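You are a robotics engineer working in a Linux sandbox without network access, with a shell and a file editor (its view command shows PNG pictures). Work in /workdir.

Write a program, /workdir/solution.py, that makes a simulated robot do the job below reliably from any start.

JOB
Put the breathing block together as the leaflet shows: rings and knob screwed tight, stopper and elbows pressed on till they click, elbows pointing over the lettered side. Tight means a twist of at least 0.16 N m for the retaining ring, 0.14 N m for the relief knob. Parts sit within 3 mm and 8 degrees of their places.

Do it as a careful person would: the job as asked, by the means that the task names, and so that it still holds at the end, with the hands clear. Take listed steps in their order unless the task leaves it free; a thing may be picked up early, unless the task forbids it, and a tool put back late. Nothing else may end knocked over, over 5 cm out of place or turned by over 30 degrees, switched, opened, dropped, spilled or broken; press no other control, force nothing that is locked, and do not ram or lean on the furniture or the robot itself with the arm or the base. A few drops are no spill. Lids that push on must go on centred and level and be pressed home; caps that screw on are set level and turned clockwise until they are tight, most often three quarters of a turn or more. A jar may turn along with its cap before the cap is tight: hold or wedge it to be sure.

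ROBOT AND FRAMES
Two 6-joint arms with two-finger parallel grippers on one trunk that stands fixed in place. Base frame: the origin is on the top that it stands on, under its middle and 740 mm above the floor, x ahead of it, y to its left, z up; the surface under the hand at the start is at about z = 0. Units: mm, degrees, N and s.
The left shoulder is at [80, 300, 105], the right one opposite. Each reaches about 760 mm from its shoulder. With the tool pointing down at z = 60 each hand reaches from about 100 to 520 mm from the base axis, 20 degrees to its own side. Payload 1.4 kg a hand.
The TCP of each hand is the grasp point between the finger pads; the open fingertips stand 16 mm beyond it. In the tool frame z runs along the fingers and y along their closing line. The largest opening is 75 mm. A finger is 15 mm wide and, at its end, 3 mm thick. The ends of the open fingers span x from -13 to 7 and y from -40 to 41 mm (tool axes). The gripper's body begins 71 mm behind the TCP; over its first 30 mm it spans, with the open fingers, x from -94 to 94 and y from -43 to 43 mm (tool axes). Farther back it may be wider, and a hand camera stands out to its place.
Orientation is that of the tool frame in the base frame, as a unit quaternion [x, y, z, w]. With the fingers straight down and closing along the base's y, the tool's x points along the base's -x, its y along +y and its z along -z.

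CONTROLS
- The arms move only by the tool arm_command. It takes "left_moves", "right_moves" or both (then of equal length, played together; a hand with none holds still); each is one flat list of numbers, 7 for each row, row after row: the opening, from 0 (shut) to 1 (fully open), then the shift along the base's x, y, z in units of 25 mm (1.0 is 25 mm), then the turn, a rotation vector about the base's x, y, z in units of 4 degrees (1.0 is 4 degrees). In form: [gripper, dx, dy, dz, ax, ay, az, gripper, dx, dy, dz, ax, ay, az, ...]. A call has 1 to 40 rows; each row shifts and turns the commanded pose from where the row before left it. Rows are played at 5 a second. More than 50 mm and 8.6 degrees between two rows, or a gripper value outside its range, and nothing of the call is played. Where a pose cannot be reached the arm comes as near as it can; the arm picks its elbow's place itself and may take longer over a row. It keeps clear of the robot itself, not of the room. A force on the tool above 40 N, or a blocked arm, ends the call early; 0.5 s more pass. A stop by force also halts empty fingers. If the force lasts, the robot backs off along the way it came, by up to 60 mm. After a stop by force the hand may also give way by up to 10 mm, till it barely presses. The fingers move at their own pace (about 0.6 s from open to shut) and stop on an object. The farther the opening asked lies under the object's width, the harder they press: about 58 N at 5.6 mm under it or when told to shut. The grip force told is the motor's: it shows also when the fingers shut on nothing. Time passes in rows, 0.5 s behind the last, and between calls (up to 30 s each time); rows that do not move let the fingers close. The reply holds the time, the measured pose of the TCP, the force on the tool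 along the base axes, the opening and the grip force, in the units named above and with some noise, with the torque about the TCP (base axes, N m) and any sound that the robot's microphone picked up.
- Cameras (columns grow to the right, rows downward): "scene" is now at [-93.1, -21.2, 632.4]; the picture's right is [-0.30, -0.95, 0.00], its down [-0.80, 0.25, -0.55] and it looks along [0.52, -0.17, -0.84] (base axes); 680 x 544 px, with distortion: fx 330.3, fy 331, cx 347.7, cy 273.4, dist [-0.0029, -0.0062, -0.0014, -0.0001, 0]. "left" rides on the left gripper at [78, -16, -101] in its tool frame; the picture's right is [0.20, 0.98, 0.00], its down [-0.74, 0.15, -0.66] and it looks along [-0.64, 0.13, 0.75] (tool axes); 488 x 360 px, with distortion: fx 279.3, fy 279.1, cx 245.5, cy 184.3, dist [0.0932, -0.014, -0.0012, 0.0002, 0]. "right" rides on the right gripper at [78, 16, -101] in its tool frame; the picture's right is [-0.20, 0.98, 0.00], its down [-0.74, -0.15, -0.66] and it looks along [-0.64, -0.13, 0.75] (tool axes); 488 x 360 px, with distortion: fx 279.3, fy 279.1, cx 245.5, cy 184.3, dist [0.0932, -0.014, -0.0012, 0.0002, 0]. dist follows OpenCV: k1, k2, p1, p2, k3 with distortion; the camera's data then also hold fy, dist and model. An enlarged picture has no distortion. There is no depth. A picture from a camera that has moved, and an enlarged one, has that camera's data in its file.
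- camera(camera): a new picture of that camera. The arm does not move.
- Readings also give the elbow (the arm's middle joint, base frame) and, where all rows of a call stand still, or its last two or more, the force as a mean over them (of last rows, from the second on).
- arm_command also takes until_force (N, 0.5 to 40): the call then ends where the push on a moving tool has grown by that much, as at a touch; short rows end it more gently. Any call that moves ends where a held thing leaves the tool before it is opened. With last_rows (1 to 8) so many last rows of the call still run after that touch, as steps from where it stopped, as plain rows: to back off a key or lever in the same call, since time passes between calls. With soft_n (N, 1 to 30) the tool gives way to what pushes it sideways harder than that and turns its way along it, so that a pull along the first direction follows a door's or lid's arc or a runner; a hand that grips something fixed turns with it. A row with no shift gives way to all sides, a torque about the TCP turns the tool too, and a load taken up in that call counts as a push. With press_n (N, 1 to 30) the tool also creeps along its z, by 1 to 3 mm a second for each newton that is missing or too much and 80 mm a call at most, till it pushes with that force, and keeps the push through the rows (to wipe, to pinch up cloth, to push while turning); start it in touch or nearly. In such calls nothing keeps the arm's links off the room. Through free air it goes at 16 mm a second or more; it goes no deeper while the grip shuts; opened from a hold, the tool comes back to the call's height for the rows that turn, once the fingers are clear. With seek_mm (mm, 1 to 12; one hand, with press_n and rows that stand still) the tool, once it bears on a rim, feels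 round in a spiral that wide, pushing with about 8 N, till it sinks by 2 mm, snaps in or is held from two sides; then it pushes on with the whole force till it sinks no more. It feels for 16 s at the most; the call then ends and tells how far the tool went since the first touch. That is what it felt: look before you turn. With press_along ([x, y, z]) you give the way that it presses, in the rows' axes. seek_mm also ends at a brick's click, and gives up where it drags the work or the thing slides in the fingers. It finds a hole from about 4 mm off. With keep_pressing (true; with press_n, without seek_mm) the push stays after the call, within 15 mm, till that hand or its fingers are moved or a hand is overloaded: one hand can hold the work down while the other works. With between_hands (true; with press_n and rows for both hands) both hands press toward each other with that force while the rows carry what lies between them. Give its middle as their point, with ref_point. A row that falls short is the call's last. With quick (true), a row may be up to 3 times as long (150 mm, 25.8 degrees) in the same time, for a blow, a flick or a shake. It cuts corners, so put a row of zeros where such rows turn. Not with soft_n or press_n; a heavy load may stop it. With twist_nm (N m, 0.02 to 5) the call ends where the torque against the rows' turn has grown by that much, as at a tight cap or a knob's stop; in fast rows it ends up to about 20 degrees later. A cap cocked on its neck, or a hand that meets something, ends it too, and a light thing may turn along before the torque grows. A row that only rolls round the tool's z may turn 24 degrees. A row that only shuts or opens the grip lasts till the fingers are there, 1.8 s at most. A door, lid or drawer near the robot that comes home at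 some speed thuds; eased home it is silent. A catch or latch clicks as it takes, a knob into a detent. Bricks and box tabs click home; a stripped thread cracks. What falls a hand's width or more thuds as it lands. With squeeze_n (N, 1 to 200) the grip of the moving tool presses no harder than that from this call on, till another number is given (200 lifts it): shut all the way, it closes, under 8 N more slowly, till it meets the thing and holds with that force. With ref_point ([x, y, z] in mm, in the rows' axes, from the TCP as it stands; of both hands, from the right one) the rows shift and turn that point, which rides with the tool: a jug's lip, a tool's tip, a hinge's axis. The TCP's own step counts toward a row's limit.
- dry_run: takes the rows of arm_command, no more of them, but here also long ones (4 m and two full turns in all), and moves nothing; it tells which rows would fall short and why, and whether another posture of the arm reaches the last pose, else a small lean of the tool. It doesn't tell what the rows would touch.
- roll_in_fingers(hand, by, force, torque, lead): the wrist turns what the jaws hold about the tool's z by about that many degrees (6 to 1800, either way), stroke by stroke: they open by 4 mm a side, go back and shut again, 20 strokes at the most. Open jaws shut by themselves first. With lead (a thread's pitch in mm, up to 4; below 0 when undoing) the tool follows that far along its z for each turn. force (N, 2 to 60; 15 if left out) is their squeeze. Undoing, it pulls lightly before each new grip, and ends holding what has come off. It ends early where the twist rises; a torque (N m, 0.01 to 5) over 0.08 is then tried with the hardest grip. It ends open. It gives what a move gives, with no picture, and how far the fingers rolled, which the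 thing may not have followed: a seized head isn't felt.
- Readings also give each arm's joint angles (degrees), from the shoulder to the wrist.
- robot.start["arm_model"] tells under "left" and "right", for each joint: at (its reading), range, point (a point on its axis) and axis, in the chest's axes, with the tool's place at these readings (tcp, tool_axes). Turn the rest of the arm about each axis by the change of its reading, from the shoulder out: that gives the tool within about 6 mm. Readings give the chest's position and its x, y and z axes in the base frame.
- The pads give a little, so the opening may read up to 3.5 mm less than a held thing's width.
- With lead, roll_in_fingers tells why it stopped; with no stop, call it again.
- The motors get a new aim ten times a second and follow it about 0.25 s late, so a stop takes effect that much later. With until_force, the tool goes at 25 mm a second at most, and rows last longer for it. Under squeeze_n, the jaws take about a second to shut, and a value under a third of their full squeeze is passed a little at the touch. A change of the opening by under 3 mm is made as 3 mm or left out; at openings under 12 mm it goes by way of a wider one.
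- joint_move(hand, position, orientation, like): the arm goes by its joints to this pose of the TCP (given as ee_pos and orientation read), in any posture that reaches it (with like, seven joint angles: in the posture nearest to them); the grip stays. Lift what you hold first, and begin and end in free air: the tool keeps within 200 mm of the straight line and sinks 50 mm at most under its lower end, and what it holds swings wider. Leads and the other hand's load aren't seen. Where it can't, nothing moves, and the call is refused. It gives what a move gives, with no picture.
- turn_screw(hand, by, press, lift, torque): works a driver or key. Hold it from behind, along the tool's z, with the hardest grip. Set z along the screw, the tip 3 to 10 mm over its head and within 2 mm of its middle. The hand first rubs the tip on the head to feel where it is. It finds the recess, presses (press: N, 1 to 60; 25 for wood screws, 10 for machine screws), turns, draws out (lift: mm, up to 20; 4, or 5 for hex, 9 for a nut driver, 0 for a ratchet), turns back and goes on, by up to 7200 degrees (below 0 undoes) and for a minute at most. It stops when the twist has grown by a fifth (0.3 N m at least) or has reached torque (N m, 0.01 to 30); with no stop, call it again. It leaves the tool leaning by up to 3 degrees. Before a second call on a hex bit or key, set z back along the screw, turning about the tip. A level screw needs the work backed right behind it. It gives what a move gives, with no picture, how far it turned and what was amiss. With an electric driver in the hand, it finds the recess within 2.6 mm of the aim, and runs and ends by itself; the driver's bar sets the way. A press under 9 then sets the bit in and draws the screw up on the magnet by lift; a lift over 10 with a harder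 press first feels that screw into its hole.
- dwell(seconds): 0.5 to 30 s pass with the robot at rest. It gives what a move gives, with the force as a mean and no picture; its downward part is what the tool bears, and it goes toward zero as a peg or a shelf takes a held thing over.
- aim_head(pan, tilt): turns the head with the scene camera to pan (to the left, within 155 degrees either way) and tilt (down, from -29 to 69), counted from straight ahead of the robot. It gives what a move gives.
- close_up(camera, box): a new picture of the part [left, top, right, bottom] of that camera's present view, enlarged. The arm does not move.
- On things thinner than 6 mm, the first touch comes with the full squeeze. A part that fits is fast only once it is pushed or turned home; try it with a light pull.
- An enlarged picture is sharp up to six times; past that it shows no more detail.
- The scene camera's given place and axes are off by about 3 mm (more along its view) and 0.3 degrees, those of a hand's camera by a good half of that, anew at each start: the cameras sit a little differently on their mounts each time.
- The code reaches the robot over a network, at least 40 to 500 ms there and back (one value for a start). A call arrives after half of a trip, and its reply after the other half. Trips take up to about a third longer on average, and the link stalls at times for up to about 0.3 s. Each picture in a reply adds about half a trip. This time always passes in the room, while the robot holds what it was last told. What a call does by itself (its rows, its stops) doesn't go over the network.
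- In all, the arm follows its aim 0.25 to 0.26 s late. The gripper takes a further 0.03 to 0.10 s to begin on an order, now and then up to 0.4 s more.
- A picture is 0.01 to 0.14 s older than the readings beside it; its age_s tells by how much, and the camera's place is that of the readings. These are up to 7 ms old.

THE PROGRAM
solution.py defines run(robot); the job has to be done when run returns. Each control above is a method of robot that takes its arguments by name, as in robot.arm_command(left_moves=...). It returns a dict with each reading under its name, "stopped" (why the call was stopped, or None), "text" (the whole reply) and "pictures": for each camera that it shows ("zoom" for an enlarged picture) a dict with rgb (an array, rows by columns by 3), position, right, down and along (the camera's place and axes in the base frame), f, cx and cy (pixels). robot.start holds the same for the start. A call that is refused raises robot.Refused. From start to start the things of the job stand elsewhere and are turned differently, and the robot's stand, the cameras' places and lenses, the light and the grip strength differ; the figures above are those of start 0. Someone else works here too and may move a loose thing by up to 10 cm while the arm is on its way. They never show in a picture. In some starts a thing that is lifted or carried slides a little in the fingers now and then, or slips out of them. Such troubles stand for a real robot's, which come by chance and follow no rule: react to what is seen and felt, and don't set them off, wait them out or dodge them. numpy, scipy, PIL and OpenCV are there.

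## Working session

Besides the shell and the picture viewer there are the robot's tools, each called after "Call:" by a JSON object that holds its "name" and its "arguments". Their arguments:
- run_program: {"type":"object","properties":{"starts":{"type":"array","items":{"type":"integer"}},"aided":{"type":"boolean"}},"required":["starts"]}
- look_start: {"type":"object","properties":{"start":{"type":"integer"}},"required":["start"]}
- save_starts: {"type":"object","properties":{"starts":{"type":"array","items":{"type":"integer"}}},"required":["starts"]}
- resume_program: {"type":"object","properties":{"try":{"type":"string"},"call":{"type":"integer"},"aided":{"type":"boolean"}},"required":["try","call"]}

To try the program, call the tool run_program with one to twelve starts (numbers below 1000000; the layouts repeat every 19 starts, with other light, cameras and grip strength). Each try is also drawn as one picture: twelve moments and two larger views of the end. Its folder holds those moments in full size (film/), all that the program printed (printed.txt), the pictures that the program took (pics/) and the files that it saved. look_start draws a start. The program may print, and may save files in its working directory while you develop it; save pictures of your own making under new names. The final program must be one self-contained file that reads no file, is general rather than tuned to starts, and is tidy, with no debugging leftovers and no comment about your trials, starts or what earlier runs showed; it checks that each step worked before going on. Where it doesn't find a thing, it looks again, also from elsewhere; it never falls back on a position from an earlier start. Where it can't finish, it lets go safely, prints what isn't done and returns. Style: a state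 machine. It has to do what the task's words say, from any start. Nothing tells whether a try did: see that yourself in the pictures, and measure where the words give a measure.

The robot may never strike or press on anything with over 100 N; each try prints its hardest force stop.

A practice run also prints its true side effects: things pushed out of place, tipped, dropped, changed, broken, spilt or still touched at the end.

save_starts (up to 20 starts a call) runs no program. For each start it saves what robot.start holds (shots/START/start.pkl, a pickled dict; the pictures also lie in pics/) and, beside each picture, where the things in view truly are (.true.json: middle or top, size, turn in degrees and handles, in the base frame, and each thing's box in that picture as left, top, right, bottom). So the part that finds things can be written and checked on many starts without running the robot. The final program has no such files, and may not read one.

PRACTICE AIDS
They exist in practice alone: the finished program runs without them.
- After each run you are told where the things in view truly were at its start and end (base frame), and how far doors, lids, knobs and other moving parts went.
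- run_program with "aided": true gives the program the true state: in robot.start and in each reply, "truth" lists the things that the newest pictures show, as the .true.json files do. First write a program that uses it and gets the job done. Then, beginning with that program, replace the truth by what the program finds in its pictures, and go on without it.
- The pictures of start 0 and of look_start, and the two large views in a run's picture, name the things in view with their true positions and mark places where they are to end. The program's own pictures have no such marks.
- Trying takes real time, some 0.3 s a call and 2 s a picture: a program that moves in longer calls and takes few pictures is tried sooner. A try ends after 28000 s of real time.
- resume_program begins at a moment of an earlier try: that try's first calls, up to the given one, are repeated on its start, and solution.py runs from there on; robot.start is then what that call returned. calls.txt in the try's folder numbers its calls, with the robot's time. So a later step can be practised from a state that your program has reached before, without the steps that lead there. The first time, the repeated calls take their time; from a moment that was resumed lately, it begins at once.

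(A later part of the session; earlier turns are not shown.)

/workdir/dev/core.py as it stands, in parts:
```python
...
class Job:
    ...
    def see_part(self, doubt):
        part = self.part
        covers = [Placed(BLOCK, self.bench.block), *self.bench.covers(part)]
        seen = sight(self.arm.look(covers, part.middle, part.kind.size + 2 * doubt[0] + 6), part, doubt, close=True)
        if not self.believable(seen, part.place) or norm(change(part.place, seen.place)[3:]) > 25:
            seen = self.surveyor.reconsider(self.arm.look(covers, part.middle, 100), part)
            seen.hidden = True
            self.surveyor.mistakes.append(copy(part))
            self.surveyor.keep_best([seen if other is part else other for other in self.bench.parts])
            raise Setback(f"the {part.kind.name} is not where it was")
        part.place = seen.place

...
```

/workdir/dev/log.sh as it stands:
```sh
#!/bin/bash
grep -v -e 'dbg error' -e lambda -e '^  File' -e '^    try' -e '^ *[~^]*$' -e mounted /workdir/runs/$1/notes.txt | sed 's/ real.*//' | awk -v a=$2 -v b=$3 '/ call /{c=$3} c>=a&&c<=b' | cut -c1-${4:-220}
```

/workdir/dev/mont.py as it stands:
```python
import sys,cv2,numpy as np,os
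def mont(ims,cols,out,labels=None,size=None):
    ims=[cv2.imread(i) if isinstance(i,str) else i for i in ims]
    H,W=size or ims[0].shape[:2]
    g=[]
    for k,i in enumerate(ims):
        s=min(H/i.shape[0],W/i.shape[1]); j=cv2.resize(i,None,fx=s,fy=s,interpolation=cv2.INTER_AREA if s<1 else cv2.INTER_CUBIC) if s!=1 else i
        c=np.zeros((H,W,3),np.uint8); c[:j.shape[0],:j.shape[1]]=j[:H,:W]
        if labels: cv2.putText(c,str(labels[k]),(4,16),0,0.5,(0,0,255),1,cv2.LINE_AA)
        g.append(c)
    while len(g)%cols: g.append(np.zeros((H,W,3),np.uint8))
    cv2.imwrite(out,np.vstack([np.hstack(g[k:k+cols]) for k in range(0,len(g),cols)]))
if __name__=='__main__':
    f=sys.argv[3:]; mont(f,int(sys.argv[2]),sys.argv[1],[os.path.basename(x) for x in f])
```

Call:
{"name": "run_program", "arguments": {"starts": [54,68,69,70,71,72,74,75]}}

```text
start 54: the program ran to its end; ended at 4690 s after 2009 calls; force stops 0; side effects: none; picture: runs/029_start54/film.png
truly, at the start (base frame, mm): breathing block middle [247.0, -217.0, 31.0], turned -92.0 degrees; valve seat middle [310.0, 189.0, 29.0], turned -32.0 degrees; valve disc middle [269.0, 21.0, 14.0], turned 23.0 degrees; valve dome middle [339.0, 3.0, 27.0], turned 34.0 degrees; flow sensor middle [433.0, 149.0, 22.0], turned -61.0 degrees; valve seat middle [146.0, -417.0, 29.0], turned -102.0 degrees; valve disc middle [129.0, -495.0, 14.0], turned -102.0 degrees; flow sensor middle [134.0, -587.0, 22.0], turned 110.0 degrees; relief poppet middle [400.0, -47.0, 24.0], turned -12.0 degrees; relief spring middle [394.0, 81.0, 23.0], turned -13.0 degrees; retaining ring middle [324.0, 90.0, 16.0], turned 62.0 degrees; hose elbow middle [384.0, 173.0, 27.0], turned -45.0 degrees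; retaining ring middle [204.0, -516.0, 16.0], turned -102.0 degrees; hose elbow middle [232.0, -586.0, 27.0], turned 72.0 degrees; breathing block leaflet middle [529.0, -255.0, 133.0], turned -102.0 degrees; block valve tray middle [338.0, 87.0, 7.0], turned -109.0 degrees
truly, at the end (base frame, mm): breathing block middle [247.0, -217.0, 31.0], turned -92.0 degrees; valve seat middle [279.0, -135.0, 61.0], turned -53.0 degrees; valve disc middle [277.0, -218.0, 72.0], turned -26.0 degrees; valve dome middle [277.0, -218.0, 69.0], turned 3.0 degrees; valve seat middle [277.0, -218.0, 61.0], turned -148.0 degrees; valve disc middle [279.0, -136.0, 72.0], turned 21.0 degrees; valve dome middle [279.0, -136.0, 69.0], turned -146.0 degrees; flow sensor middle [207.0, -395.0, 17.0], turned 103.0 degrees; retaining ring middle [277.0, -218.0, 55.0], turned 128.0 degrees; hose elbow middle [94.0, -90.0, 19.0], turned 113.0 degrees; retaining ring middle [197.0, -489.0, 16.0], turned -8.0 degrees; hose elbow middle [197.0, -133.0, 59.0], turned -92.0 degrees; relief knob middle [273.0, -298.0, 90.0], turned -120.0 degrees; port stopper middle [202.0, -297.0, 52.0], turned -120.0 degrees

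start 68: the program ran to its end; ended at 4632 s after 1961 calls; force stops 0; side effects: none; picture: runs/029_start68/film.png
truly, at the start (base frame, mm): breathing block middle [351.0, -42.0, 31.0], turned -109.0 degrees; valve seat middle [478.0, 203.0, 29.0], turned 81.0 degrees; valve disc middle [337.0, 306.0, 14.0], turned -44.0 degrees; valve dome middle [499.0, 351.0, 27.0], turned 10.0 degrees; flow sensor middle [311.0, 247.0, 22.0], turned 27.0 degrees; valve seat middle [265.0, -261.0, 29.0], turned -98.0 degrees; valve disc middle [260.0, -321.0, 14.0], turned -78.0 degrees; valve dome middle [330.0, -277.0, 27.0], turned 91.0 degrees; relief poppet middle [359.0, 184.0, 24.0], turned 170.0 degrees; relief spring middle [412.0, 217.0, 23.0], turned -142.0 degrees; retaining ring middle [397.0, 285.0, 16.0], turned -100.0 degrees; hose elbow middle [422.0, 376.0, 27.0], turned -33.0 degrees; retaining ring middle [330.0, -356.0, 16.0], turned -98.0 degrees; hose elbow middle [413.0, -437.0, 27.0], turned 174.0 degrees; relief knob middle [416.0, -290.0, 24.0], turned -98.0 degrees; block valve tray middle [394.0, 281.0, 7.0], turned -100.0 degrees
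truly, at the end (base frame, mm): breathing block middle [351.0, -42.0, 31.0], turned -109.0 degrees; valve seat middle [406.0, 25.0, 61.0], turned 58.0 degrees; valve disc middle [406.0, 25.0, 72.0], turned -71.0 degrees; valve dome middle [210.0, 65.0, 19.0], turned -138.0 degrees; valve seat middle [379.0, -52.0, 61.0], turned -102.0 degrees; valve disc middle [379.0, -52.0, 72.0], turned 111.0 degrees; valve dome middle [379.0, -52.0, 69.0], turned 132.0 degrees; retaining ring middle [406.0, 26.0, 55.0], turned 43.0 degrees; hose elbow middle [328.0, 53.0, 59.0], turned -110.0 degrees; retaining ring middle [379.0, -51.0, 55.0], turned 67.0 degrees; hose elbow middle [301.0, -24.0, 59.0], turned -110.0 degrees; relief knob middle [353.0, -129.0, 66.0], turned 111.0 degrees; port stopper middle [284.0, -106.0, 52.0], turned 36.0 degrees

start 69: the program ran to its end; ended at 4085 s after 1590 calls; force stops 0; side effects: none; picture: runs/029_start69/film.png
truly, at the start (base frame, mm): breathing block middle [284.0, -42.0, 31.0], turned 131.0 degrees; valve seat middle [306.0, 154.0, 29.0], turned -103.0 degrees; valve disc middle [390.0, 110.0, 14.0], turned -26.0 degrees; valve dome middle [506.0, 296.0, 27.0], turned 123.0 degrees; flow sensor middle [465.0, 205.0, 22.0], turned 63.0 degrees; valve seat middle [329.0, -402.0, 29.0], turned -121.0 degrees; valve disc middle [198.0, -339.0, 14.0], turned -71.0 degrees; valve dome middle [229.0, -267.0, 27.0], turned 180.0 degrees; flow sensor middle [305.0, -227.0, 22.0], turned -9.0 degrees; relief poppet middle [468.0, 87.0, 24.0], turned 16.0 degrees; relief spring middle [508.0, 229.0, 23.0], turned -158.0 degrees; retaining ring middle [401.0, 220.0, 16.0], turned -103.0 degrees;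 hose elbow middle [401.0, 302.0, 27.0], turned -25.0 degrees; retaining ring middle [267.0, -338.0, 16.0], turned -94.0 degrees; relief knob middle [348.0, -267.0, 24.0], turned -94.0 degrees; port stopper middle [344.0, -349.0, 19.0], turned -94.0 degrees
truly, at the end (base frame, mm): breathing block middle [284.0, -42.0, 31.0], turned 131.0 degrees; valve seat middle [261.0, -61.0, 61.0], turned -111.0 degrees; valve disc middle [261.0, -61.0, 72.0], turned 14.0 degrees; valve dome middle [261.0, -61.0, 69.0], turned 64.0 degrees; valve seat middle [315.0, -123.0, 61.0], turned -76.0 degrees; valve disc middle [315.0, -123.0, 72.0], turned 32.0 degrees; valve dome middle [316.0, -123.0, 69.0], turned -8.0 degrees; retaining ring middle [261.0, -61.0, 55.0], turned -28.0 degrees; hose elbow middle [324.0, -7.0, 59.0], turned 130.0 degrees; retaining ring middle [315.0, -123.0, 55.0], turned 49.0 degrees; hose elbow middle [377.0, -68.0, 59.0], turned 132.0 degrees; relief knob middle [207.0, 0.0, 66.0], turned 112.0 degrees; port stopper middle [261.0, 48.0, 52.0], turned -106.0 degrees

start 70: the program ran to its end; ended at 2761 s after 1239 calls; force stops 0; side effects: none; picture: runs/029_start70/film.png
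truly, at the start (base frame, mm): breathing block middle [302.0, 4.0, 31.0], turned 132.0 degrees; valve seat middle [325.0, 194.0, 29.0], turned -71.0 degrees; valve disc middle [524.0, 344.0, 14.0], turned -141.0 degrees; valve dome middle [406.0, 165.0, 27.0], turned -85.0 degrees; flow sensor middle [368.0, 373.0, 22.0], turned -108.0 degrees; valve seat middle [212.0, -314.0, 29.0], turned 172.0 degrees; valve disc middle [251.0, -200.0, 14.0], turned -169.0 degrees; valve dome middle [308.0, -206.0, 27.0], turned -103.0 degrees; flow sensor middle [433.0, -325.0, 8.0], turned -102.0 degrees; relief poppet middle [579.0, 250.0, 8.0], turned -118.0 degrees; relief spring middle [474.0, 288.0, 23.0], turned -77.0 degrees; retaining ring middle [430.0, 355.0, 16.0], turned 78.0 degrees; hose elbow middle [346.0, 284.0, 27.0], turned 57.0 degrees; retaining ring middle [291.0, -300.0, 16.0], turned -16.0 degrees; hose elbow middle [319.0, -389.0, 27.0], turned -94.0 degrees; relief knob middle [395.0, -217.0, 24.0], turned -143.0 degrees
truly, at the end (base frame, mm): breathing block middle [302.0, 4.0, 31.0], turned 132.0 degrees; valve seat middle [280.0, -16.0, 61.0], turned -101.0 degrees; valve disc middle [280.0, -15.0, 72.0], turned -146.0 degrees; valve dome middle [280.0, -15.0, 69.0], turned -112.0 degrees; valve seat middle [334.0, -77.0, 61.0], turned -111.0 degrees; valve disc middle [334.0, -76.0, 72.0], turned 159.0 degrees; valve dome middle [335.0, -76.0, 69.0], turned -66.0 degrees; retaining ring middle [280.0, -16.0, 55.0], turned 73.0 degrees; hose elbow middle [341.0, 40.0, 59.0], turned 132.0 degrees; retaining ring middle [335.0, -77.0, 55.0], turned 125.0 degrees; hose elbow middle [396.0, -21.0, 59.0], turned 133.0 degrees; relief knob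 middle [225.0, 45.0, 66.0], turned -48.0 degrees; port stopper middle [278.0, 93.0, 52.0], turned 115.0 degrees

start 71: the program crashed; ended at 678 s after 205 calls; force stops 0; side effects: none; picture: runs/029_start71/film.png
truly, at the start (base frame, mm): breathing block middle [318.0, -202.0, 31.0], turned 130.0 degrees; valve seat middle [238.0, 28.0, 29.0], turned -7.0 degrees; valve disc middle [235.0, 83.0, 14.0], turned -90.0 degrees; valve dome middle [311.0, -21.0, 27.0], turned 149.0 degrees; flow sensor middle [462.0, 154.0, 8.0], turned -90.0 degrees; valve seat middle [239.0, -428.0, 29.0], turned -92.0 degrees; valve disc middle [236.0, -508.0, 14.0], turned -92.0 degrees; valve dome middle [315.0, -431.0, 27.0], turned -92.0 degrees; flow sensor middle [232.0, -606.0, 22.0], turned -97.0 degrees; relief poppet middle [417.0, 1.0, 24.0], turned 11.0 degrees; relief spring middle [381.0, 176.0, 23.0], turned 95.0 degrees; retaining ring middle [313.0, 87.0, 16.0], turned -90.0 degrees; hose elbow middle [248.0, 140.0, 27.0], turned 172.0 degrees; retaining ring middle [318.0, -506.0, 16.0], turned -4.0 degrees; hose elbow middle [288.0, -600.0, 27.0], turned -124.0 degrees; relief knob middle [392.0, -442.0, 24.0], turned -92.0 degrees
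truly, at the end (base frame, mm): breathing block middle [318.0, -202.0, 31.0], turned 130.0 degrees; valve seat middle [295.0, -222.0, 61.0], turned -30.0 degrees; valve disc middle [295.0, -222.0, 72.0], turned -49.0 degrees; valve dome middle [311.0, -21.0, 27.0], turned 149.0 degrees; flow sensor middle [462.0, 154.0, 8.0], turned -90.0 degrees; valve seat middle [348.0, -284.0, 61.0], turned -10.0 degrees; valve disc middle [346.0, -287.0, 81.0], turned -34.0 degrees; valve dome middle [315.0, -431.0, 27.0], turned -92.0 degrees; flow sensor middle [232.0, -606.0, 22.0], turned -97.0 degrees; relief poppet middle [417.0, 1.0, 24.0], turned 11.0 degrees; relief spring middle [381.0, 176.0, 23.0], turned 95.0 degrees; retaining ring middle [313.0, 87.0, 16.0], turned -90.0 degrees; hose elbow middle [248.0, 140.0, 27.0], turned 172.0 degrees; retaining ring middle [318.0, -506.0, 16.0], turned -4.0 degrees; hose elbow middle [288.0, -600.0, 27.0], turned -124.0 degrees; relief knob middle [392.0, -442.0, 24.0], turned -92.0 degrees

start 72: the program ran to its end; ended at 4551 s after 1902 calls; force stops 0; side effects: none; picture: runs/029_start72/film.png
truly, at the start (base frame, mm): breathing block middle [287.0, -311.0, 31.0], turned 163.0 degrees; valve seat middle [236.0, -102.0, 29.0], turned -106.0 degrees; valve disc middle [321.0, -136.0, 14.0], turned -8.0 degrees; valve dome middle [407.0, -102.0, 27.0], turned -122.0 degrees; flow sensor middle [280.0, 20.0, 22.0], turned 44.0 degrees; valve seat middle [137.0, -515.0, 29.0], turned -109.0 degrees; valve disc middle [148.0, -672.0, 14.0], turned -34.0 degrees; valve dome middle [209.0, -540.0, 27.0], turned -109.0 degrees; flow sensor middle [282.0, -606.0, 22.0], turned 32.0 degrees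; relief poppet middle [434.0, -1.0, 24.0], turned -118.0 degrees; relief spring middle [441.0, 43.0, 23.0], turned -162.0 degrees; retaining ring middle [334.0, -41.0, 16.0], turned -106.0 degrees; hose elbow middle [360.0, 51.0, 27.0], turned -78.0 degrees; retaining ring middle [138.0, -600.0, 16.0], turned 155.0 degrees; hose elbow middle [237.0, -711.0, 27.0], turned -51.0 degrees; relief knob middle [270.0, -548.0, 24.0], turned 172.0 degrees
truly, at the end (base frame, mm): breathing block middle [287.0, -311.0, 31.0], turned 163.0 degrees; valve seat middle [357.0, -365.0, 61.0], turned 69.0 degrees; valve disc middle [321.0, -136.0, 14.0], turned -8.0 degrees; valve dome middle [278.0, -340.0, 69.0], turned -158.0 degrees; valve seat middle [278.0, -340.0, 61.0], turned -86.0 degrees; valve disc middle [277.0, -339.0, 72.0], turned 39.0 degrees; valve dome middle [280.0, -417.0, 19.0], turned 105.0 degrees; flow sensor middle [424.0, -360.0, 8.0], turned 33.0 degrees; relief spring middle [200.0, -315.0, 59.0], turned 80.0 degrees; retaining ring middle [334.0, -41.0, 16.0], turned -106.0 degrees; hose elbow middle [381.0, -285.0, 59.0], turned 162.0 degrees; retaining ring middle [278.0, -340.0, 55.0], turned -59.0 degrees; hose elbow middle [237.0, -711.0, 27.0], turned -51.0 degrees; relief knob middle [148.0, -659.0, 24.0], turned 24.0 degrees; port stopper middle [221.0, -247.0, 52.0], turned -18.0 degrees

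start 74: the program ran to its end; ended at 2641 s after 1321 calls; force stops 0; side effects: none; picture: runs/029_start74/film.png
truly, at the start (base frame, mm): breathing block middle [312.0, 73.0, 31.0], turned -41.0 degrees; valve seat middle [327.0, 317.0, 29.0], turned -161.0 degrees; valve disc middle [489.0, 321.0, 14.0], turned -95.0 degrees; valve dome middle [411.0, 272.0, 27.0], turned -166.0 degrees; valve seat middle [284.0, -115.0, 29.0], turned 51.0 degrees; valve disc middle [227.0, -315.0, 14.0], turned 154.0 degrees; valve dome middle [419.0, -168.0, 27.0], turned -137.0 degrees; flow sensor middle [294.0, -326.0, 22.0], turned 93.0 degrees; relief poppet middle [510.0, 195.0, 16.0], turned 121.0 degrees; relief spring middle [495.0, 404.0, 23.0], turned -73.0 degrees; retaining ring middle [420.0, 362.0, 16.0], turned -102.0 degrees; hose elbow middle [420.0, 464.0, 27.0], turned 126.0 degrees; retaining ring middle [242.0, -200.0, 16.0], turned -126.0 degrees; hose elbow middle [408.0, -310.0, 27.0], turned 122.0 degrees; relief knob middle [326.0, -219.0, 24.0], turned -146.0 degrees; port stopper middle [395.0, -236.0, 19.0], turned -97.0 degrees
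truly, at the end (base frame, mm): breathing block middle [312.0, 73.0, 31.0], turned -41.0 degrees; valve seat middle [270.0, 150.0, 61.0], turned 169.0 degrees; valve disc middle [270.0, 150.0, 72.0], turned -115.0 degrees; valve dome middle [270.0, 150.0, 69.0], turned 174.0 degrees; valve seat middle [332.0, 96.0, 61.0], turned 49.0 degrees; valve disc middle [333.0, 96.0, 72.0], turned -139.0 degrees; valve dome middle [332.0, 95.0, 68.0], turned 75.0 degrees; retaining ring middle [270.0, 150.0, 55.0], turned -44.0 degrees; hose elbow middle [216.0, 87.0, 59.0], turned -41.0 degrees; retaining ring middle [332.0, 96.0, 55.0], turned 145.0 degrees; hose elbow middle [278.0, 34.0, 59.0], turned -41.0 degrees; relief knob middle [394.0, 42.0, 66.0], turned -135.0 degrees; port stopper middle [347.0, -12.0, 52.0], turned -35.0 degrees

start 75: the program ran to its end; ended at 5954 s after 2320 calls; force stops 0; side effects: none; picture: runs/029_start75/film.png
truly, at the start (base frame, mm): breathing block middle [335.0, -138.0, 31.0], turned -78.0 degrees; valve seat middle [224.0, 40.0, 29.0], turned -75.0 degrees; valve disc middle [203.0, 117.0, 14.0], turned -75.0 degrees; valve dome middle [364.0, 109.0, 27.0], turned 31.0 degrees; flow sensor middle [182.0, 196.0, 22.0], turned -75.0 degrees; valve seat middle [307.0, -361.0, 29.0], turned 46.0 degrees; valve dome middle [375.0, -327.0, 27.0], turned 136.0 degrees; flow sensor middle [379.0, -454.0, 22.0], turned -84.0 degrees; relief poppet middle [325.0, 195.0, 24.0], turned -154.0 degrees; relief spring middle [318.0, 246.0, 23.0], turned -22.0 degrees; retaining ring middle [277.0, 143.0, 16.0], turned -75.0 degrees; hose elbow middle [258.0, 217.0, 27.0], turned -75.0 degrees; retaining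 ring middle [473.0, -512.0, 16.0], turned -82.0 degrees; relief knob middle [449.0, -353.0, 24.0], turned -85.0 degrees; port stopper middle [437.0, -432.0, 19.0], turned -90.0 degrees; block fittings tray middle [377.0, -431.0, 7.0], turned -85.0 degrees
truly, at the end (base frame, mm): breathing block middle [335.0, -138.0, 31.0], turned -79.0 degrees; valve seat middle [347.0, -51.0, 61.0], turned -56.0 degrees; valve disc middle [347.0, -52.0, 72.0], turned -65.0 degrees; valve dome middle [347.0, -52.0, 69.0], turned -160.0 degrees; valve seat middle [364.0, -132.0, 61.0], turned 67.0 degrees; valve disc middle [365.0, -133.0, 72.0], turned -37.0 degrees; valve dome middle [364.0, -132.0, 69.0], turned 167.0 degrees; flow sensor middle [277.0, -66.0, 54.0], turned -64.0 degrees; retaining ring middle [348.0, -52.0, 55.0], turned -155.0 degrees; hose elbow middle [262.0, -70.0, 60.0], turned -78.0 degrees; retaining ring middle [364.0, -132.0, 55.0], turned 50.0 degrees; hose elbow middle [283.0, -148.0, 59.0], turned -78.0 degrees; relief knob middle [380.0, -212.0, 66.0], turned 141.0 degrees; port stopper middle [310.0, -227.0, 52.0], turned -55.0 degrees
```

```bash
cd /workdir; sed -i 's/^            if m<lim or big: o.append/            if (m<lim or big) and len(sys.argv)<3: o.append/' dev/summ.py; python3 dev/summ.py 029 q | sed -e 's/<![0-9]* CARRY: dropped>//g; s/INJECT [a-z]* /INJ /g; s/ is not where it was/ NW/g; s/APPROACH: [a-z]* /A:/g; s/stopped in row [0-9]* ([a-z]* hand): held thing left tool; commanded pose is now measured one/SLIP/g; s/ \[[-0-9. ]*\]>/>/g; s/THUD//g; s/  */ /g' | cut -c1-2600
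```

```text
029_start54 FINISH call 2009 t 4688.40 real 6656 cpu 1128 mb 775 
 seat>R10:2 <!61 INJ seat> seat>L15:2 <!73 A:seat NW> seat>L17:2 seat>R10:4 disc>R10:1 disc>R10:1 <!193 INJ disc> disc>R12:2 dome>R10:1 <!247 INJ dome> dome>R12:1 dome>R15:1 ring>R5:3 <!335 INJ ring> ring>R15:4 (0.55,1091) ring~R5:17 ring>R10:4 <!476 Lifting to try again: retaining ring stands 12 mm high.> ! <!508 Lifting to try again: retaining ring stands 13 mm high.> <!523 Lifting to try again: retaining ring stands 12 mm high.> <!528 Lifting to try again: retaining ring is not in line with its port.> <!544 ALIGN: retaining ring is not in line with its port> ring~R45:44 ring~R50:45 <!652 TEXT right hand out of reach, approached as far as arm can: row 1 (row 1: arm would meet robot's body; short by 8.0> <!652 TEXT right hand out of reach, approached as far as arm can: row 1 (row 1: arm would meet robot's body; short by 4.0> <!652 TEXT right hand out of reach, approached as far as arm can: row 1 (row 1: arm would meet robot's body; short by 3.0> <!652 TEXT right hand out of reach, approached as far as arm can: row 1 (row 1: arm would meet robot's body; short by 5.0> <!652 TEXT right hand out of reach, approached as far as arm can: row 1 (row 1: arm would meet robot's body; short by 4.0> <!652 A:fell short> ring~R50:46 ring~R47:43 <!693 TEXT right hand out of reach, approached as far as arm can: row 2 (row 2: arm would meet robot's body; short by 6.0> <!701 TEXT right hand out of reach, approached as far as arm can: row 1 (row 1: arm would meet robot's body; short by 4.0> <!701 GRASP: arm fell short> ring~R45:43 <!710 TEXT right hand out of reach, approached as far as arm can: row 2 (row 2: arm would meet robot's body; short by 4.0> <!718 TEXT right hand out of reach, approached as far as arm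 can: row 1 (row 1: arm would meet robot's body; short by 4.0> ! <!718 GRASP: arm fell short> ring~R47:44 ring~R55:26 <!757 GRASP: fingers are 0 mm apart, which does not fit retaining ring> ring~R47:46 <!775 GRASP: fingers met something beside retaining ring> ring~R50:46 ! ring~R40:47 <!796 TEXT right hand out of reach, approached as far as arm can: row 2 (row 2: arm would meet robot's body; short by 5.0> <!796 TEXT right hand out of reach, approached as far as arm can: row 1 (row 1: arm would meet robot's body; short by 3.0> <!804 TEXT right hand out of reach, approached as far as arm can: row 1 (row 1: arm would meet robot's body; short by 3.0> ! <!804 GRASP: arm fell short> ring~R45:45 <!817 TEXT right hand out of reach, approached as far as arm can: row 2 (row 2: arm would meet robot's body; short by 4.0> <!817 TEXT right hand out of reach, approached as far as a
029_start68 FINISH call 1961 t 4631.40 real 7130 cpu 1409 mb 599 
 seat>R12:1 <!60 INJ seat> seat>L17:2 seat~R30:9 <!106 A:seat NW> seat~R30:9 ! seat^R20:6 seat~R22:10 ! seat~R32:10 ! seat~L27:9 ! seat~R25:10 ! seat~L57:23 ! seat^L25:10 seat~L47:27 seat>L22:4 disc>R12:1 <!484 INJ disc> disc>L15:1 disc>R17:2 dome>R12:1 dome>L17:1 <!604 INJ dome> dome>L17:1 ring>R5:4 (0.88,1085) ring>L17:6 <!733 INJ ring> ring~L47:42 ring>L17:6 <!795 Lifting to try again: retaining ring stands 12 mm high.> ! ! ! ! <!861 INSERT: retaining ring stands 12 mm high> ring~L17:16 <!880 A:ring NW> ring~L15:17 ! ring^L5:10 ring~R57:30 ring>R25:7 (0.52,1088) popp>L22:3 <!1109 INJ poppet> popp~L-17:45 popp~L50:20 popp~L30:51 popp~L-32:27 popp>L25:3 <!1246 A:poppet NW> popp>L27:4 spri>L25:2 <!1302 INJ spring> spri>R17:3 knob>R7:3 <!1359 INJ knob> knob>R2:4 <!1398 Lifting to try again: relief knob stands 19 mm high.> <!1401 ALIGN: relief knob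 does not sit in fingers as it should> knob~R52:41 knob>R10:3 ! knob~R52:41 knob~R-35:17 knob>R5:3 (0.51,1176) sens>R10:1 <!1642 INJ sensor> sens>R-7:7 sens~L45:23 sens>L12:1 elbo>L12:1 <!1757 INJ elbow> elbo>R12:2 elbo~L45:6 elbo>L12:1 stop>R7:1 <!1885 INJ stopper> stop~R-35:14 stop>R7:1 <!1961 The breathing block is put together.>
029_start69 FINISH call 1590 t 4083.30 real 7817 cpu 2604 mb 819 
 seat>R10:1 <!60 INJ seat> seat>L10:1 seat~R0:49 seat~R-30:25 seat>R10:1 disc>R10:1 disc>L12:2 <!236 INJ disc> disc>L12:2 dome>R12:1 <!293 INJ dome> dome>L15:2 dome~R40:7 <!339 A:dome NW> dome~R40:7 ! dome^R22:10 dome>R2:3 ring>R5:3 <!470 INJ ring> ring>R5:3 (0.76,1092) ring>L12:5 (0.93,1089) popp>L17:2 <!645 INJ poppet> popp^R20:11 popp~R47:22 popp>R7:2 spri>L15:2 <!763 INJ spring> spri>L15:2 knob>R10:3 <!821 INJ knob> knob~L52:10 (0.60,1163) sens>L12:1 <!930 INJ sensor> sens>R12:1 sens>R10:2 elbo>R12:3 elbo>L15:4 <!1055 INJ elbow> elbo~L10:36 elbo~L22:31 elbo~L15:32 elbo~L12:33 elbo~L37:33 elbo~L30:33 elbo~L15:33 elbo~L45:23 elbo~L22:32 elbo~L25:34 elbo~L22:32 elbo~L42:24 elbo>L20:11 stop>R10:1 <!1460 INJ stopper> stop~L52:47 stop~L-27:8 stop>L12:1 <!1564 Lifting to try again: port stopper stands 7 mm high.> <!1590 The breathing block is put together.>
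029_start70 FINISH call 1239 t 2758.80 real 5217 cpu 1008 mb 579 
 seat>L10:1 seat>R10:1 <!92 INJ seat> seat~L47:8 seat>L15:2 disc>R10:1 disc>L15:2 <!211 INJ disc> disc>R7:5 dome>R12:1 <!268 INJ dome> dome~R25:6 dome>R12:1 dome>L12:1 ring>R5:3 <!396 CARRY: SLIP> ring>R5:3 (0.60,1088) <!480 TEXT right hand out of reach, approached as far as arm can: row 1 (row 1: arm can't take that pose from this posture; s> ring>L7:4 (1.11,1100) popp~L22:42 popp~R50:18 popp>R7:2 <!640 INJ poppet> popp~L50:19 popp>L10:1 spri>L12:1 <!724 INJ spring> spri>L12:1 knob>R10:5 <!780 INJ knob> knob~R52:40 knob~R50:15 knob>R7:4 (0.56,1179) sens>L10:1 sens~R47:18 sens>R12:1 <!1007 INJ sensor> sens>R15:1 elbo>L7:3 <!1062 INJ elbow> elbo>L10:3 elbo~R10:8 elbo>R15:2 stop>R12:2 <!1191 INJ stopper> stop>L17:3 <!1239 The breathing block is put together.>
029_start71 APPROACH call 203 t 636.60 real 2758 cpu 973 mb 406 
 seat>R10:1 <!51 A:seat NW> seat>R7:1 seat>R5:1 <!103 INJ seat> seat>R12:1 disc>R7:0 <!158 INJ disc> disc>R5:3 disc~R40:7 
Traceback (most recent call last): 
IndexError: index 0 is out of bounds for axis 0 with size 0
029_start72 FINISH call 1902 t 4548.90 real 7762 cpu 1470 mb 692 
 seat>R10:1 <!61 INJ seat> seat>R12:1 seat~R60:41 <!106 A:seat NW> seat~R60:41 ! seat^R10:6 <!253 CHOOSE: no valve seat is to be seen> seat~R30:40 <!310 A:seat NW> seat~R2:15 ! seat~R-5:47 ! seat^R12:7 seat>R-12:7 <!385 Lifting to try again: valve seat stands 13 mm high.> <!401 GIVEUP valve disc> disc>R10:0 dome>R10:1 <!451 INJ dome> dome>R10:1 ring>R2:3 (0.57,1091) popp>R15:2 <!582 INJ poppet> popp>R7:14 spri>R17:3 <!639 INJ spring> spri~R-2:43 spri~R47:15 spri>R7:2 knob>R-7:5 <!799 INJ knob> knob>R-7:5 <!826 Lifting to try again: relief knob is not in line with its port.> ! ! ! ! <!896 ALIGN: relief knob is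 not in line with its port> <!912 SET_DOWN: SLIP> knob>R-7:5 <!947 Lifting to try again: relief knob is not in line with its port.> <!963 ALIGN: relief knob does not sit in fingers as it should> knob>R-7:5 <!1009 Lifting to try again: relief knob is not in line with its port.> ! ! ! ! <!1089 ALIGN: relief knob is not in line with its port> knob>R-7:5 <!1136 Lifting to try again: relief knob is not in line with its port.> ! <!1168 ALIGN: arm fell short> <!1182 SET_DOWN: arm fell short> knob>R-10:6 <!1210 TEXT right hand out of reach, approached as far as arm can: row 1 (row 1: arm would meet robot's body; short by 3.0> <!1210 Lifting to try again: relief knob is not in line with its port.> <!1226 TEXT right hand out of reach, approached as far as arm can: row 1 (row 1: arm would meet robot's body; short by 4.0> <!1226 TEXT right hand out of reach, approached as far as arm can: row 3 (row 3: arm would meet robot's body; short by 4.0> <!1226 ALIGN: arm fell short> <!1237 SET_DOWN: arm fell short> knob>R-7:6 <!1268 Lifting to try again: relief knob is not in line with its port.> ! <!1314 Lifting to try again: relief knob stands 26 mm high.> <!1317 Lifting to try again: relief knob is not in line with its port.> ! <!1349 ALIGN: relief knob is not in line with its port> knob>R-7:5 <!1409 Lifting to try again: relief knob stands 25 mm high.> <!1412 Lifting to try again: relief knob is not in line with its port.> ! ! ! <!1476 ALIGN: relief knob is not in line with its port> knob>R-7:6 <!1528 Lifting to try again: relief knob is not in line with its port.> ! ! <!1576 ALIGN: arm fell short> <!1582 SET_DOWN: arm fell short> <!1590 GIVEUP relief knob> sens>R10:1 <!1606 INJ sensor> sens>R7:1 sens>R12:2 <!1653 A:sensor NW> sens>R10:2 <!1667 GRASP: fingers are 0 mm apart, which does not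 fit flow sensor> sens>R7:5 sens^R32:64 <!1757 CHOOSE: no hand can get at flow sensor> ! ! ! ! ! ! <!1801 GIVEUP flow sensor> elbo>R15:3 stop>R10:1 <!1855 INJ stopper> stop>R7:1 <!19
029_start74 FINISH call 1321 t 2639.20 real 3852 cpu 360 mb 577 
 seat>L10:1 seat>R15:1 <!93 INJ seat> seat>L15:2 disc>L12:1 disc>R17:4 <!180 INJ disc> disc>R17:2 dome>L12:1 dome>R17:2 <!267 INJ dome> <!273 SURVEY: row 3 steps farther than a row can; nothing moved> dome>L10:3 <!281 A:dome NW> dome~R60:41 dome~R50:17 dome>R15:3 <!378 Lifting to try again: valve dome stands 10 mm high.> <!382 ALIGN: valve dome does not sit in fingers as it should> dome~R52:17 dome>R17:2 ring>L7:3 (0.71,1092) ring>R17:6 <!551 INJ ring> <!557 SURVEY: row 3 steps farther than a row can; nothing moved> ring~L-27:14 (0.64,1136) popp>L17:2 <!655 INJ poppet> popp^L30:8 popp~L47:20 popp>L17:1 spri>L17:1 <!820 INJ spring> spri>L17:1 knob>R17:6 <!877 INJ knob> knob>R17:6 (0.57,1163) sens>R7:2 sens>L27:3 <!1025 INJ sensor> sens~L47:15 sens>L10:1 elbo>L10:2 elbo~R7:8 elbo>R10:1 <!1177 INJ elbow> elbo~R47:13 elbo>R10:2 stop>R10:1 <!1270 INJ stopper> stop>L17:2 <!1321 The breathing block is put together.>
029_start75 FINISH call 2320 t 5952.90 real 6759 cpu 812 mb 824 
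 seat>R12:1 seat>L15:2 <!93 INJ seat> seat>R17:2 disc>R12:1 disc>L17:1 <!180 INJ disc> disc>L17:1 dome>R12:1 dome>L17:1 <!257 A:dome NW> dome>R15:1 <!278 INJ dome> dome~L50:42 dome~L47:19 dome>L20:2 ring>R15:5 <!452 INJ ring> ring>R20:8 (0.56,1088) ring~L52:38 ring~L52:16 ring>R17:5 (0.63,1094) popp>R27:4 <!697 INJ poppet> popp^L-10:24 popp~L7:41 popp~L50:25 popp>R15:2 spri>L40:8 <!907 INJ spring> spri>R12:2 knob>R12:4 <!964 INJ knob> knob~R0:45 knob~R50:15 knob>R7:4 (1.22,1110) sens>L10:1 <!1175 INJ sensor> sens>R0:8 sens^R-7:37 sens~R47:13 sens>R10:1 elbo>L17:2 <!1317 INJ elbow> sens^R17:6 sens^R-10:11 sens^R12:7 sens^R17:6 sens^R-25:12 sens^L45:20 sens>R-12:13 sens^R-5:13 sens^R-7:13 sens^R22:11 sens^R20:13 <!2217 GIVEUP flow sensor> elbo>R10:3 stop>R12:1 <!2272 INJ stopper> stop>R10:1 <!2320 The breathing block is put together.>
```

```bash
cd /workdir && tail -22 runs/029_start71/notes.txt | cut -c1-200
```

```text
  block [317.6 -202.9] 130.25 2 True views 3 weak [('flow sensor', 1.0, 90, None), ('valve dome', 0.76, 0, None), ('hose elbow', 0.74, 0, None)] lack []
CHOOSE call 203 t 636.60 real 2757 cpu 972 mb 406
  PLAN valve disc right cost 7.10 at [346.4 -288.3 80.8] turn 130 tilt 40.00 None lean 0.00 [240.0 -520.0 14.0] 0.00
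APPROACH call 203 t 636.60 real 2758 cpu 973 mb 406
  part 0.73 [-1.0 2.1 -0.5 1.2 -0.2 1.5] #109
Traceback (most recent call last):
  File "/workdir/dev/dbg.py", line 81, in run
    try: core.run(Count(robot))
         ~~~~~~~~^^^^^^^^^^^^^^
  File "/workdir/dev/core.py", line 2025, in run
    Job(robot).run()
    ~~~~~~~~~~~~~~^^
  File "/workdir/dev/core.py", line 1570, in run
    state = getattr(self, state.name.lower())()
  File "/workdir/dev/dbg.py", line 33, in g
    try: r=f(self,*a,**k); return r
           ~^^^^^^^^^^^^^
  File "/workdir/dev/core.py", line 1652, in approach
    costs = self.planner.grip_costs(arm, part)[grip_turns(part) == plan.turn][0]
            ~~~~~~~~~~~~~~~~~~~~~~~~~~~~~~~~~~~~~~~~~~~~~~~~~~~~~~~~~~~~~~~~~^^^
IndexError: index 0 is out of bounds for axis 0 with size 0
```

```bash
cd /workdir && dev/log.sh 029_start72 806 850 200 | head -64; ls -d runs/02*start{15,34,53,72} 2>/dev/null
```

```text
CHOOSE call 812 t 2720.30
  PLAN relief knob right cost 4.65 at [354.7 -458.1 16.4] turn 240 tilt -7.50 relief lean 0.00
APPROACH call 812 t 2720.30
  part 0.66 [-2.5 1.7 3.4 0.5 0.7 0.0] #348
  part 0.63 [-0.4 0.1 -0.3 0.0 0.2 -0.0] #349
GRASP call 816 t 2737.20
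    miss [-0.2 0.5 -0.5] z 33.95 F [0.4 0.1 1.2] w 55.00  
    miss [-0.4 0.5 -0.8] z 22.58 F [-0.3 -0.1 1.0] w 55.00  
    miss [-0.4 0.4 -1.1] z 19.28 F [-1.0 1.3 0.7] w 55.00  
    miss [0.6 -0.7 -1.6] z 18.75 F [-0.5 1.2 0.1] w 43.40  
LIFT call 820 t 2744.00
  held 0.56 0.56 0.56 0.44 [0.8 -0.2 0.9 0.3 -0.1 -0.0] w 43.40 #350
CARRY call 822 t 2746.00
  block 0.38 [0.2 0.4 0.2 -0.0 0.1 -0.0] foot [1.0 0.3 81.5] #351
  held 0.64 0.50 0.64 0.47 [-0.1 -0.0 -0.4 -0.1 0.1 0.0] w 43.00 #352
ALIGN call 826 t 2757.90
    [1.2 5.8 74.4] F [-1.2 4.7 19.1] M 0.01 spin 40 w 43.20  
    [0.0 7.0 73.0] F [-1.7 1.9 16.2] M 0.02 spin 40 w 43.00  
    [-0.3 6.2 73.1] F [-1.3 0.8 12.1] M -0.01 spin 40 w 42.90  
    [-0.4 5.7 73.4] F [-1.2 -1.9 6.8] M -0.02 spin 40 w 42.90  
    [-0.4 5.7 73.5] F [-0.2 0.6 5.1] M -0.06 spin 40 w 42.90  
  held 0.38 0.65 0.40 0.34 [4.9 -0.1 3.9 -0.3 -9.2 0.0] w 42.90 #353
  block 0.37 [0.5 2.3 -0.3 0.2 0.1 -0.0] foot [0.3 2.8 77.4] #354
    [-0.2 4.6 73.5] F [-0.3 -0.2 10.7] M 0.00 spin 40 w 42.60  
    [-0.9 4.6 73.6] F [-1.5 -1.4 7.0] M 0.03 spin 40 w 42.60  
    [-0.4 2.8 74.0] F [-1.4 -2.1 4.3] M -0.01 spin 40 w 42.60  
    [-0.3 2.4 73.8] F [0.1 -1.6 4.4] M 0.00 spin 40 w 42.60  
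    [-0.4 2.3 73.9] F [0.7 -0.5 4.4] M -0.04 spin 40 w 42.60  
  held 0.56 0.56 0.56 0.36 [2.7 -0.1 3.0 -0.5 -5.8 -0.0] w 42.60 #355
  block 0.37 [0.7 0.8 -0.4 0.2 -0.1 0.1] foot [0.5 0.3 77.0] #356
>> Lifting to try again: the relief knob is not in line with its port.
    [-1.0 -13.0 88.6] F [0.5 0.2 -2.1] M -0.03 spin 40 w 42.60  
  held 0.53 0.46 0.53 0.36 [-0.1 -0.1 0.0 -0.1 0.1 -0.0] w 42.60 #357
ALIGN call 842 t 2775.80
    [-0.3 -3.5 76.2] F [0.2 3.5 11.5] M 0.03 spin 40 w 42.20  
    [-1.6 0.3 75.4] F [0.9 6.7 16.4] M 0.03 spin 40 w 42.20  
    [-2.0 1.6 75.0] F [0.1 5.4 16.8] M -0.02 spin 40 w 42.20  
    [-2.0 2.5 75.0] F [0.9 3.4 17.0] M 0.00 spin 40 w 42.20  
    [-1.9 2.5 75.0] F [1.7 4.0 14.3] M -0.03 spin 40 w 42.20  
  held 0.37 0.62 0.36 0.35 [2.0 0.1 1.1 0.4 -4.6 -0.1] w 42.20 #358
  block 0.39 [-0.7 -0.8 -0.7 0.1 0.1 -0.4] foot [-1.7 -0.6 76.6] #359
    [-2.9 5.1 75.6] F [2.5 5.0 18.5] M 0.00 spin 40 w 42.20  
    [-3.2 6.8 75.5] F [2.7 4.2 17.4] M 0.00 spin 40 w 42.20  
    [-3.0 8.6 75.3] F [2.7 5.2 19.0] M -0.06 spin 40 w 42.20  
    [-3.1 9.4 75.2] F [3.2 6.2 18.4] M 0.02 spin 40 w 42.20  
    [-3.0 9.4 75.2] F [3.0 6.9 17.7] M -0.02 spin 40 w 42.20  
  held 0.47 0.53 0.46 0.33 [-1.9 -0.3 2.0 -0.7 -1.1 -0.0] w 42.20 #360
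  block 0.37 [-0.0 1.1 -0.3 0.3 -0.0 -0.1] foot [-4.1 11.9 77.8] #361
>> Lifting to try again: the relief knob is not in line with its port.
    [3.5 -1.8 83.4] F [-0.4 -1.7 -1.8] M 0.01 spin 40 w 42.20  
  held 0.57 0.57 0.58 0.37 [0.5 -0.2 -5.2 -0.3 -0.8 -0.0] w 42.20 #362
runs/020_start34
runs/025_start53
runs/029_start72
```

```bash
cd /workdir && dev/log.sh 029_start54 425 470 160 | grep -e part -e PLAN -e held | head; dev/log.sh 029_start68 735 800 160 | grep -e part -e PLAN -e held | head -12;  dev/log.sh 029_start68 100 135 160 | grep -e part -e PLAN -e recon | head -12; dev/log.sh 029_start72 100 135 160 | grep -e part -e PLAN -e recon | head -12
```

```text
  PLAN retaining ring right cost 17.12 at [344.4 -97.1 28.0] turn 0 tilt 5.00 None lean 56.01 [300.0 60.0 16.0] 0.00
  part 0.88 [-1.9 -16.2 0.9 0.2 6.8 -3.8] #138
  part 0.69 [-1.5 -0.4 2.1 -0.0 0.1 0.1] #139
  held 0.77 0.52 0.77 0.33 [1.9 -0.4 0.5 0.2 0.8 0.0] w 53.80 #140
  held 0.67 0.32 0.67 0.23 [0.4 0.0 0.1 0.1 0.1 -0.0] w 53.80 #141
  PLAN retaining ring right cost 3.80 at [298.3 59.8 16.6] turn 50 tilt 10.00 INSP valve lean 0.00
  part 0.56 [1.5 0.0 1.4 -0.0 1.3 -0.0] #144
  part 0.53 [-0.2 0.2 -0.3 -0.1 0.2 0.0] #145
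  held 0.53 0.42 0.53 0.45 [-0.1 -0.4 0.1 -0.1 0.1 -0.0] w 55.30 #146
  held 0.56 0.36 0.56 0.28 [-0.0 -0.0 -0.0 0.0 0.0 0.0] w 55.30 #148
  PLAN retaining ring left cost 42.20 at [401.0 225.5 16.5] turn 110 tilt 47.50 None lean 179.14 [200.0 60.0 28.0] 90.00
  part 0.88 [-0.4 0.3 0.2 0.0 0.2 -0.0] #260
  part 0.96 [-0.9 -1.5 -0.4 -0.0 0.1 0.0] #261
  held 1.04 0.35 1.04 0.65 [-0.1 0.6 -0.4 -0.3 0.0 0.0] w 54.10 #262
  held 1.04 0.35 1.03 0.52 [-0.2 -0.0 0.1 0.0 0.1 0.0] w 54.10 #263
  PLAN retaining ring left cost 6.29 at [187.8 72.3 8.1] turn 300 tilt 17.50 INSP valve lean 0.00
  part 0.60 [6.2 0.8 0.6 0.2 1.1 -0.0] #264
  part 0.53 [-1.6 2.1 1.4 -0.5 -0.4 -0.0] #265
  held 0.60 0.39 0.60 0.27 [3.4 0.6 -1.7 0.0 0.2 0.0] w 53.80 #266
  held 0.62 0.39 0.62 0.28 [-0.1 -0.0 0.0 -0.1 0.1 0.0] w 53.80 #268
  held 0.59 0.38 0.59 0.29 [-0.0 -0.0 0.0 -0.0 0.0 0.0] w 53.80 #269
  held 0.59 0.43 0.59 0.49 [0.0 -0.0 0.0 0.0 -0.0 -0.0] w 53.80 #271
  recon valve seat 0.26 0.24 [476.9 -250.3 14.5] 132.36 #23
  recon valve seat 0.31 0.31 [507.1 -166.5 14.6] 133.35 #24
  recon valve seat 0.21 0.21 [531.3 113.0 14.5] 132.77 #25
  recon valve seat 1.00 0.05 [470.3 180.4 34.8] 48.11 #26
  recon valve seat 1.00 0.05 [236.0 -255.0 30.6] 60.12 #27
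  recon valve seat 1.00 0.62 [379.7 -59.5 81.9] 0.00 #28
  recon valve seat 1.00 0.61 [387.8 19.8 88.5] 0.00 #29
  recon valve seat 1.00 0.10 [313.9 -312.1 22.5] 132.43 #30
  PLAN valve seat right cost 8.96 at [379.7 -59.5 81.9] turn 90 tilt 30.00 None lean 0.00 [180.0 -60.0 20.5] 0.00
  recon valve seat 0.62 0.41 [387.6 -54.3 72.2] 95.06 #31
  part 0.41 [7.1 -10.8 -6.5 -1.9 -2.2 2.1] #32
  recon valve seat 0.26 0.12 [477.4 -247.6 14.5] 132.47 #33
  recon valve seat 0.16 0.16 [249.1 -513.0 28.5] -179.85 #45
  recon valve dome 0.38 0.38 [202.8 -229.4 63.8] 98.96 #46
  recon valve seat 0.17 0.20 [345.4 51.7 24.1] 99.34 #47
  recon valve dome 0.63 0.71 [409.2 -101.4 26.6] 0.00 #48
  recon valve seat 0.17 0.16 [257.0 -640.1 24.1] 99.53 #49
  recon valve dome 0.31 0.40 [317.6 -537.1 26.6] 0.00 #50
  recon port stopper 0.34 0.74 [261.6 -652.0 18.6] 0.00 #51
  recon valve seat 1.00 0.05 [136.1 -472.0 30.6] 61.86 #52
  recon valve seat 1.00 0.05 [202.1 -97.3 30.6] 64.17 #53
  recon valve seat 1.00 0.43 [336.5 -349.1 72.2] 165.93 #54
  recon valve seat 1.00 0.64 [258.7 -322.1 72.6] 177.94 #55
  recon valve seat 1.00 0.23 [106.6 -727.7 32.4] 68.73 #56
```

```bash
cd /workdir && dev/log.sh 029_start72 106 125 160 | grep -e part -e PLAN -e recon | head -4; python3 dev/mont.py tmp/m.png 4 runs/029_start72/ov/{348,352,057,058}.jpg runs/029_start54/ov/{139,144}.jpg runs/029_start68/ov/{031,032}.jpg
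```

```text
  PLAN valve seat right cost 40.99 at [336.8 -349.0 72.1] turn 250 tilt 60.00 None lean 165.65 [260.0 -80.0 24.1] 99.41
  recon valve seat 0.43 0.25 [339.8 -366.4 74.8] 0.00 #57
  part 0.22 [-2.9 3.2 3.0 6.7 0.5 0.0] #58
  recon valve seat 0.14 0.17 [109.1 -359.1 14.5] 132.29 #59
```

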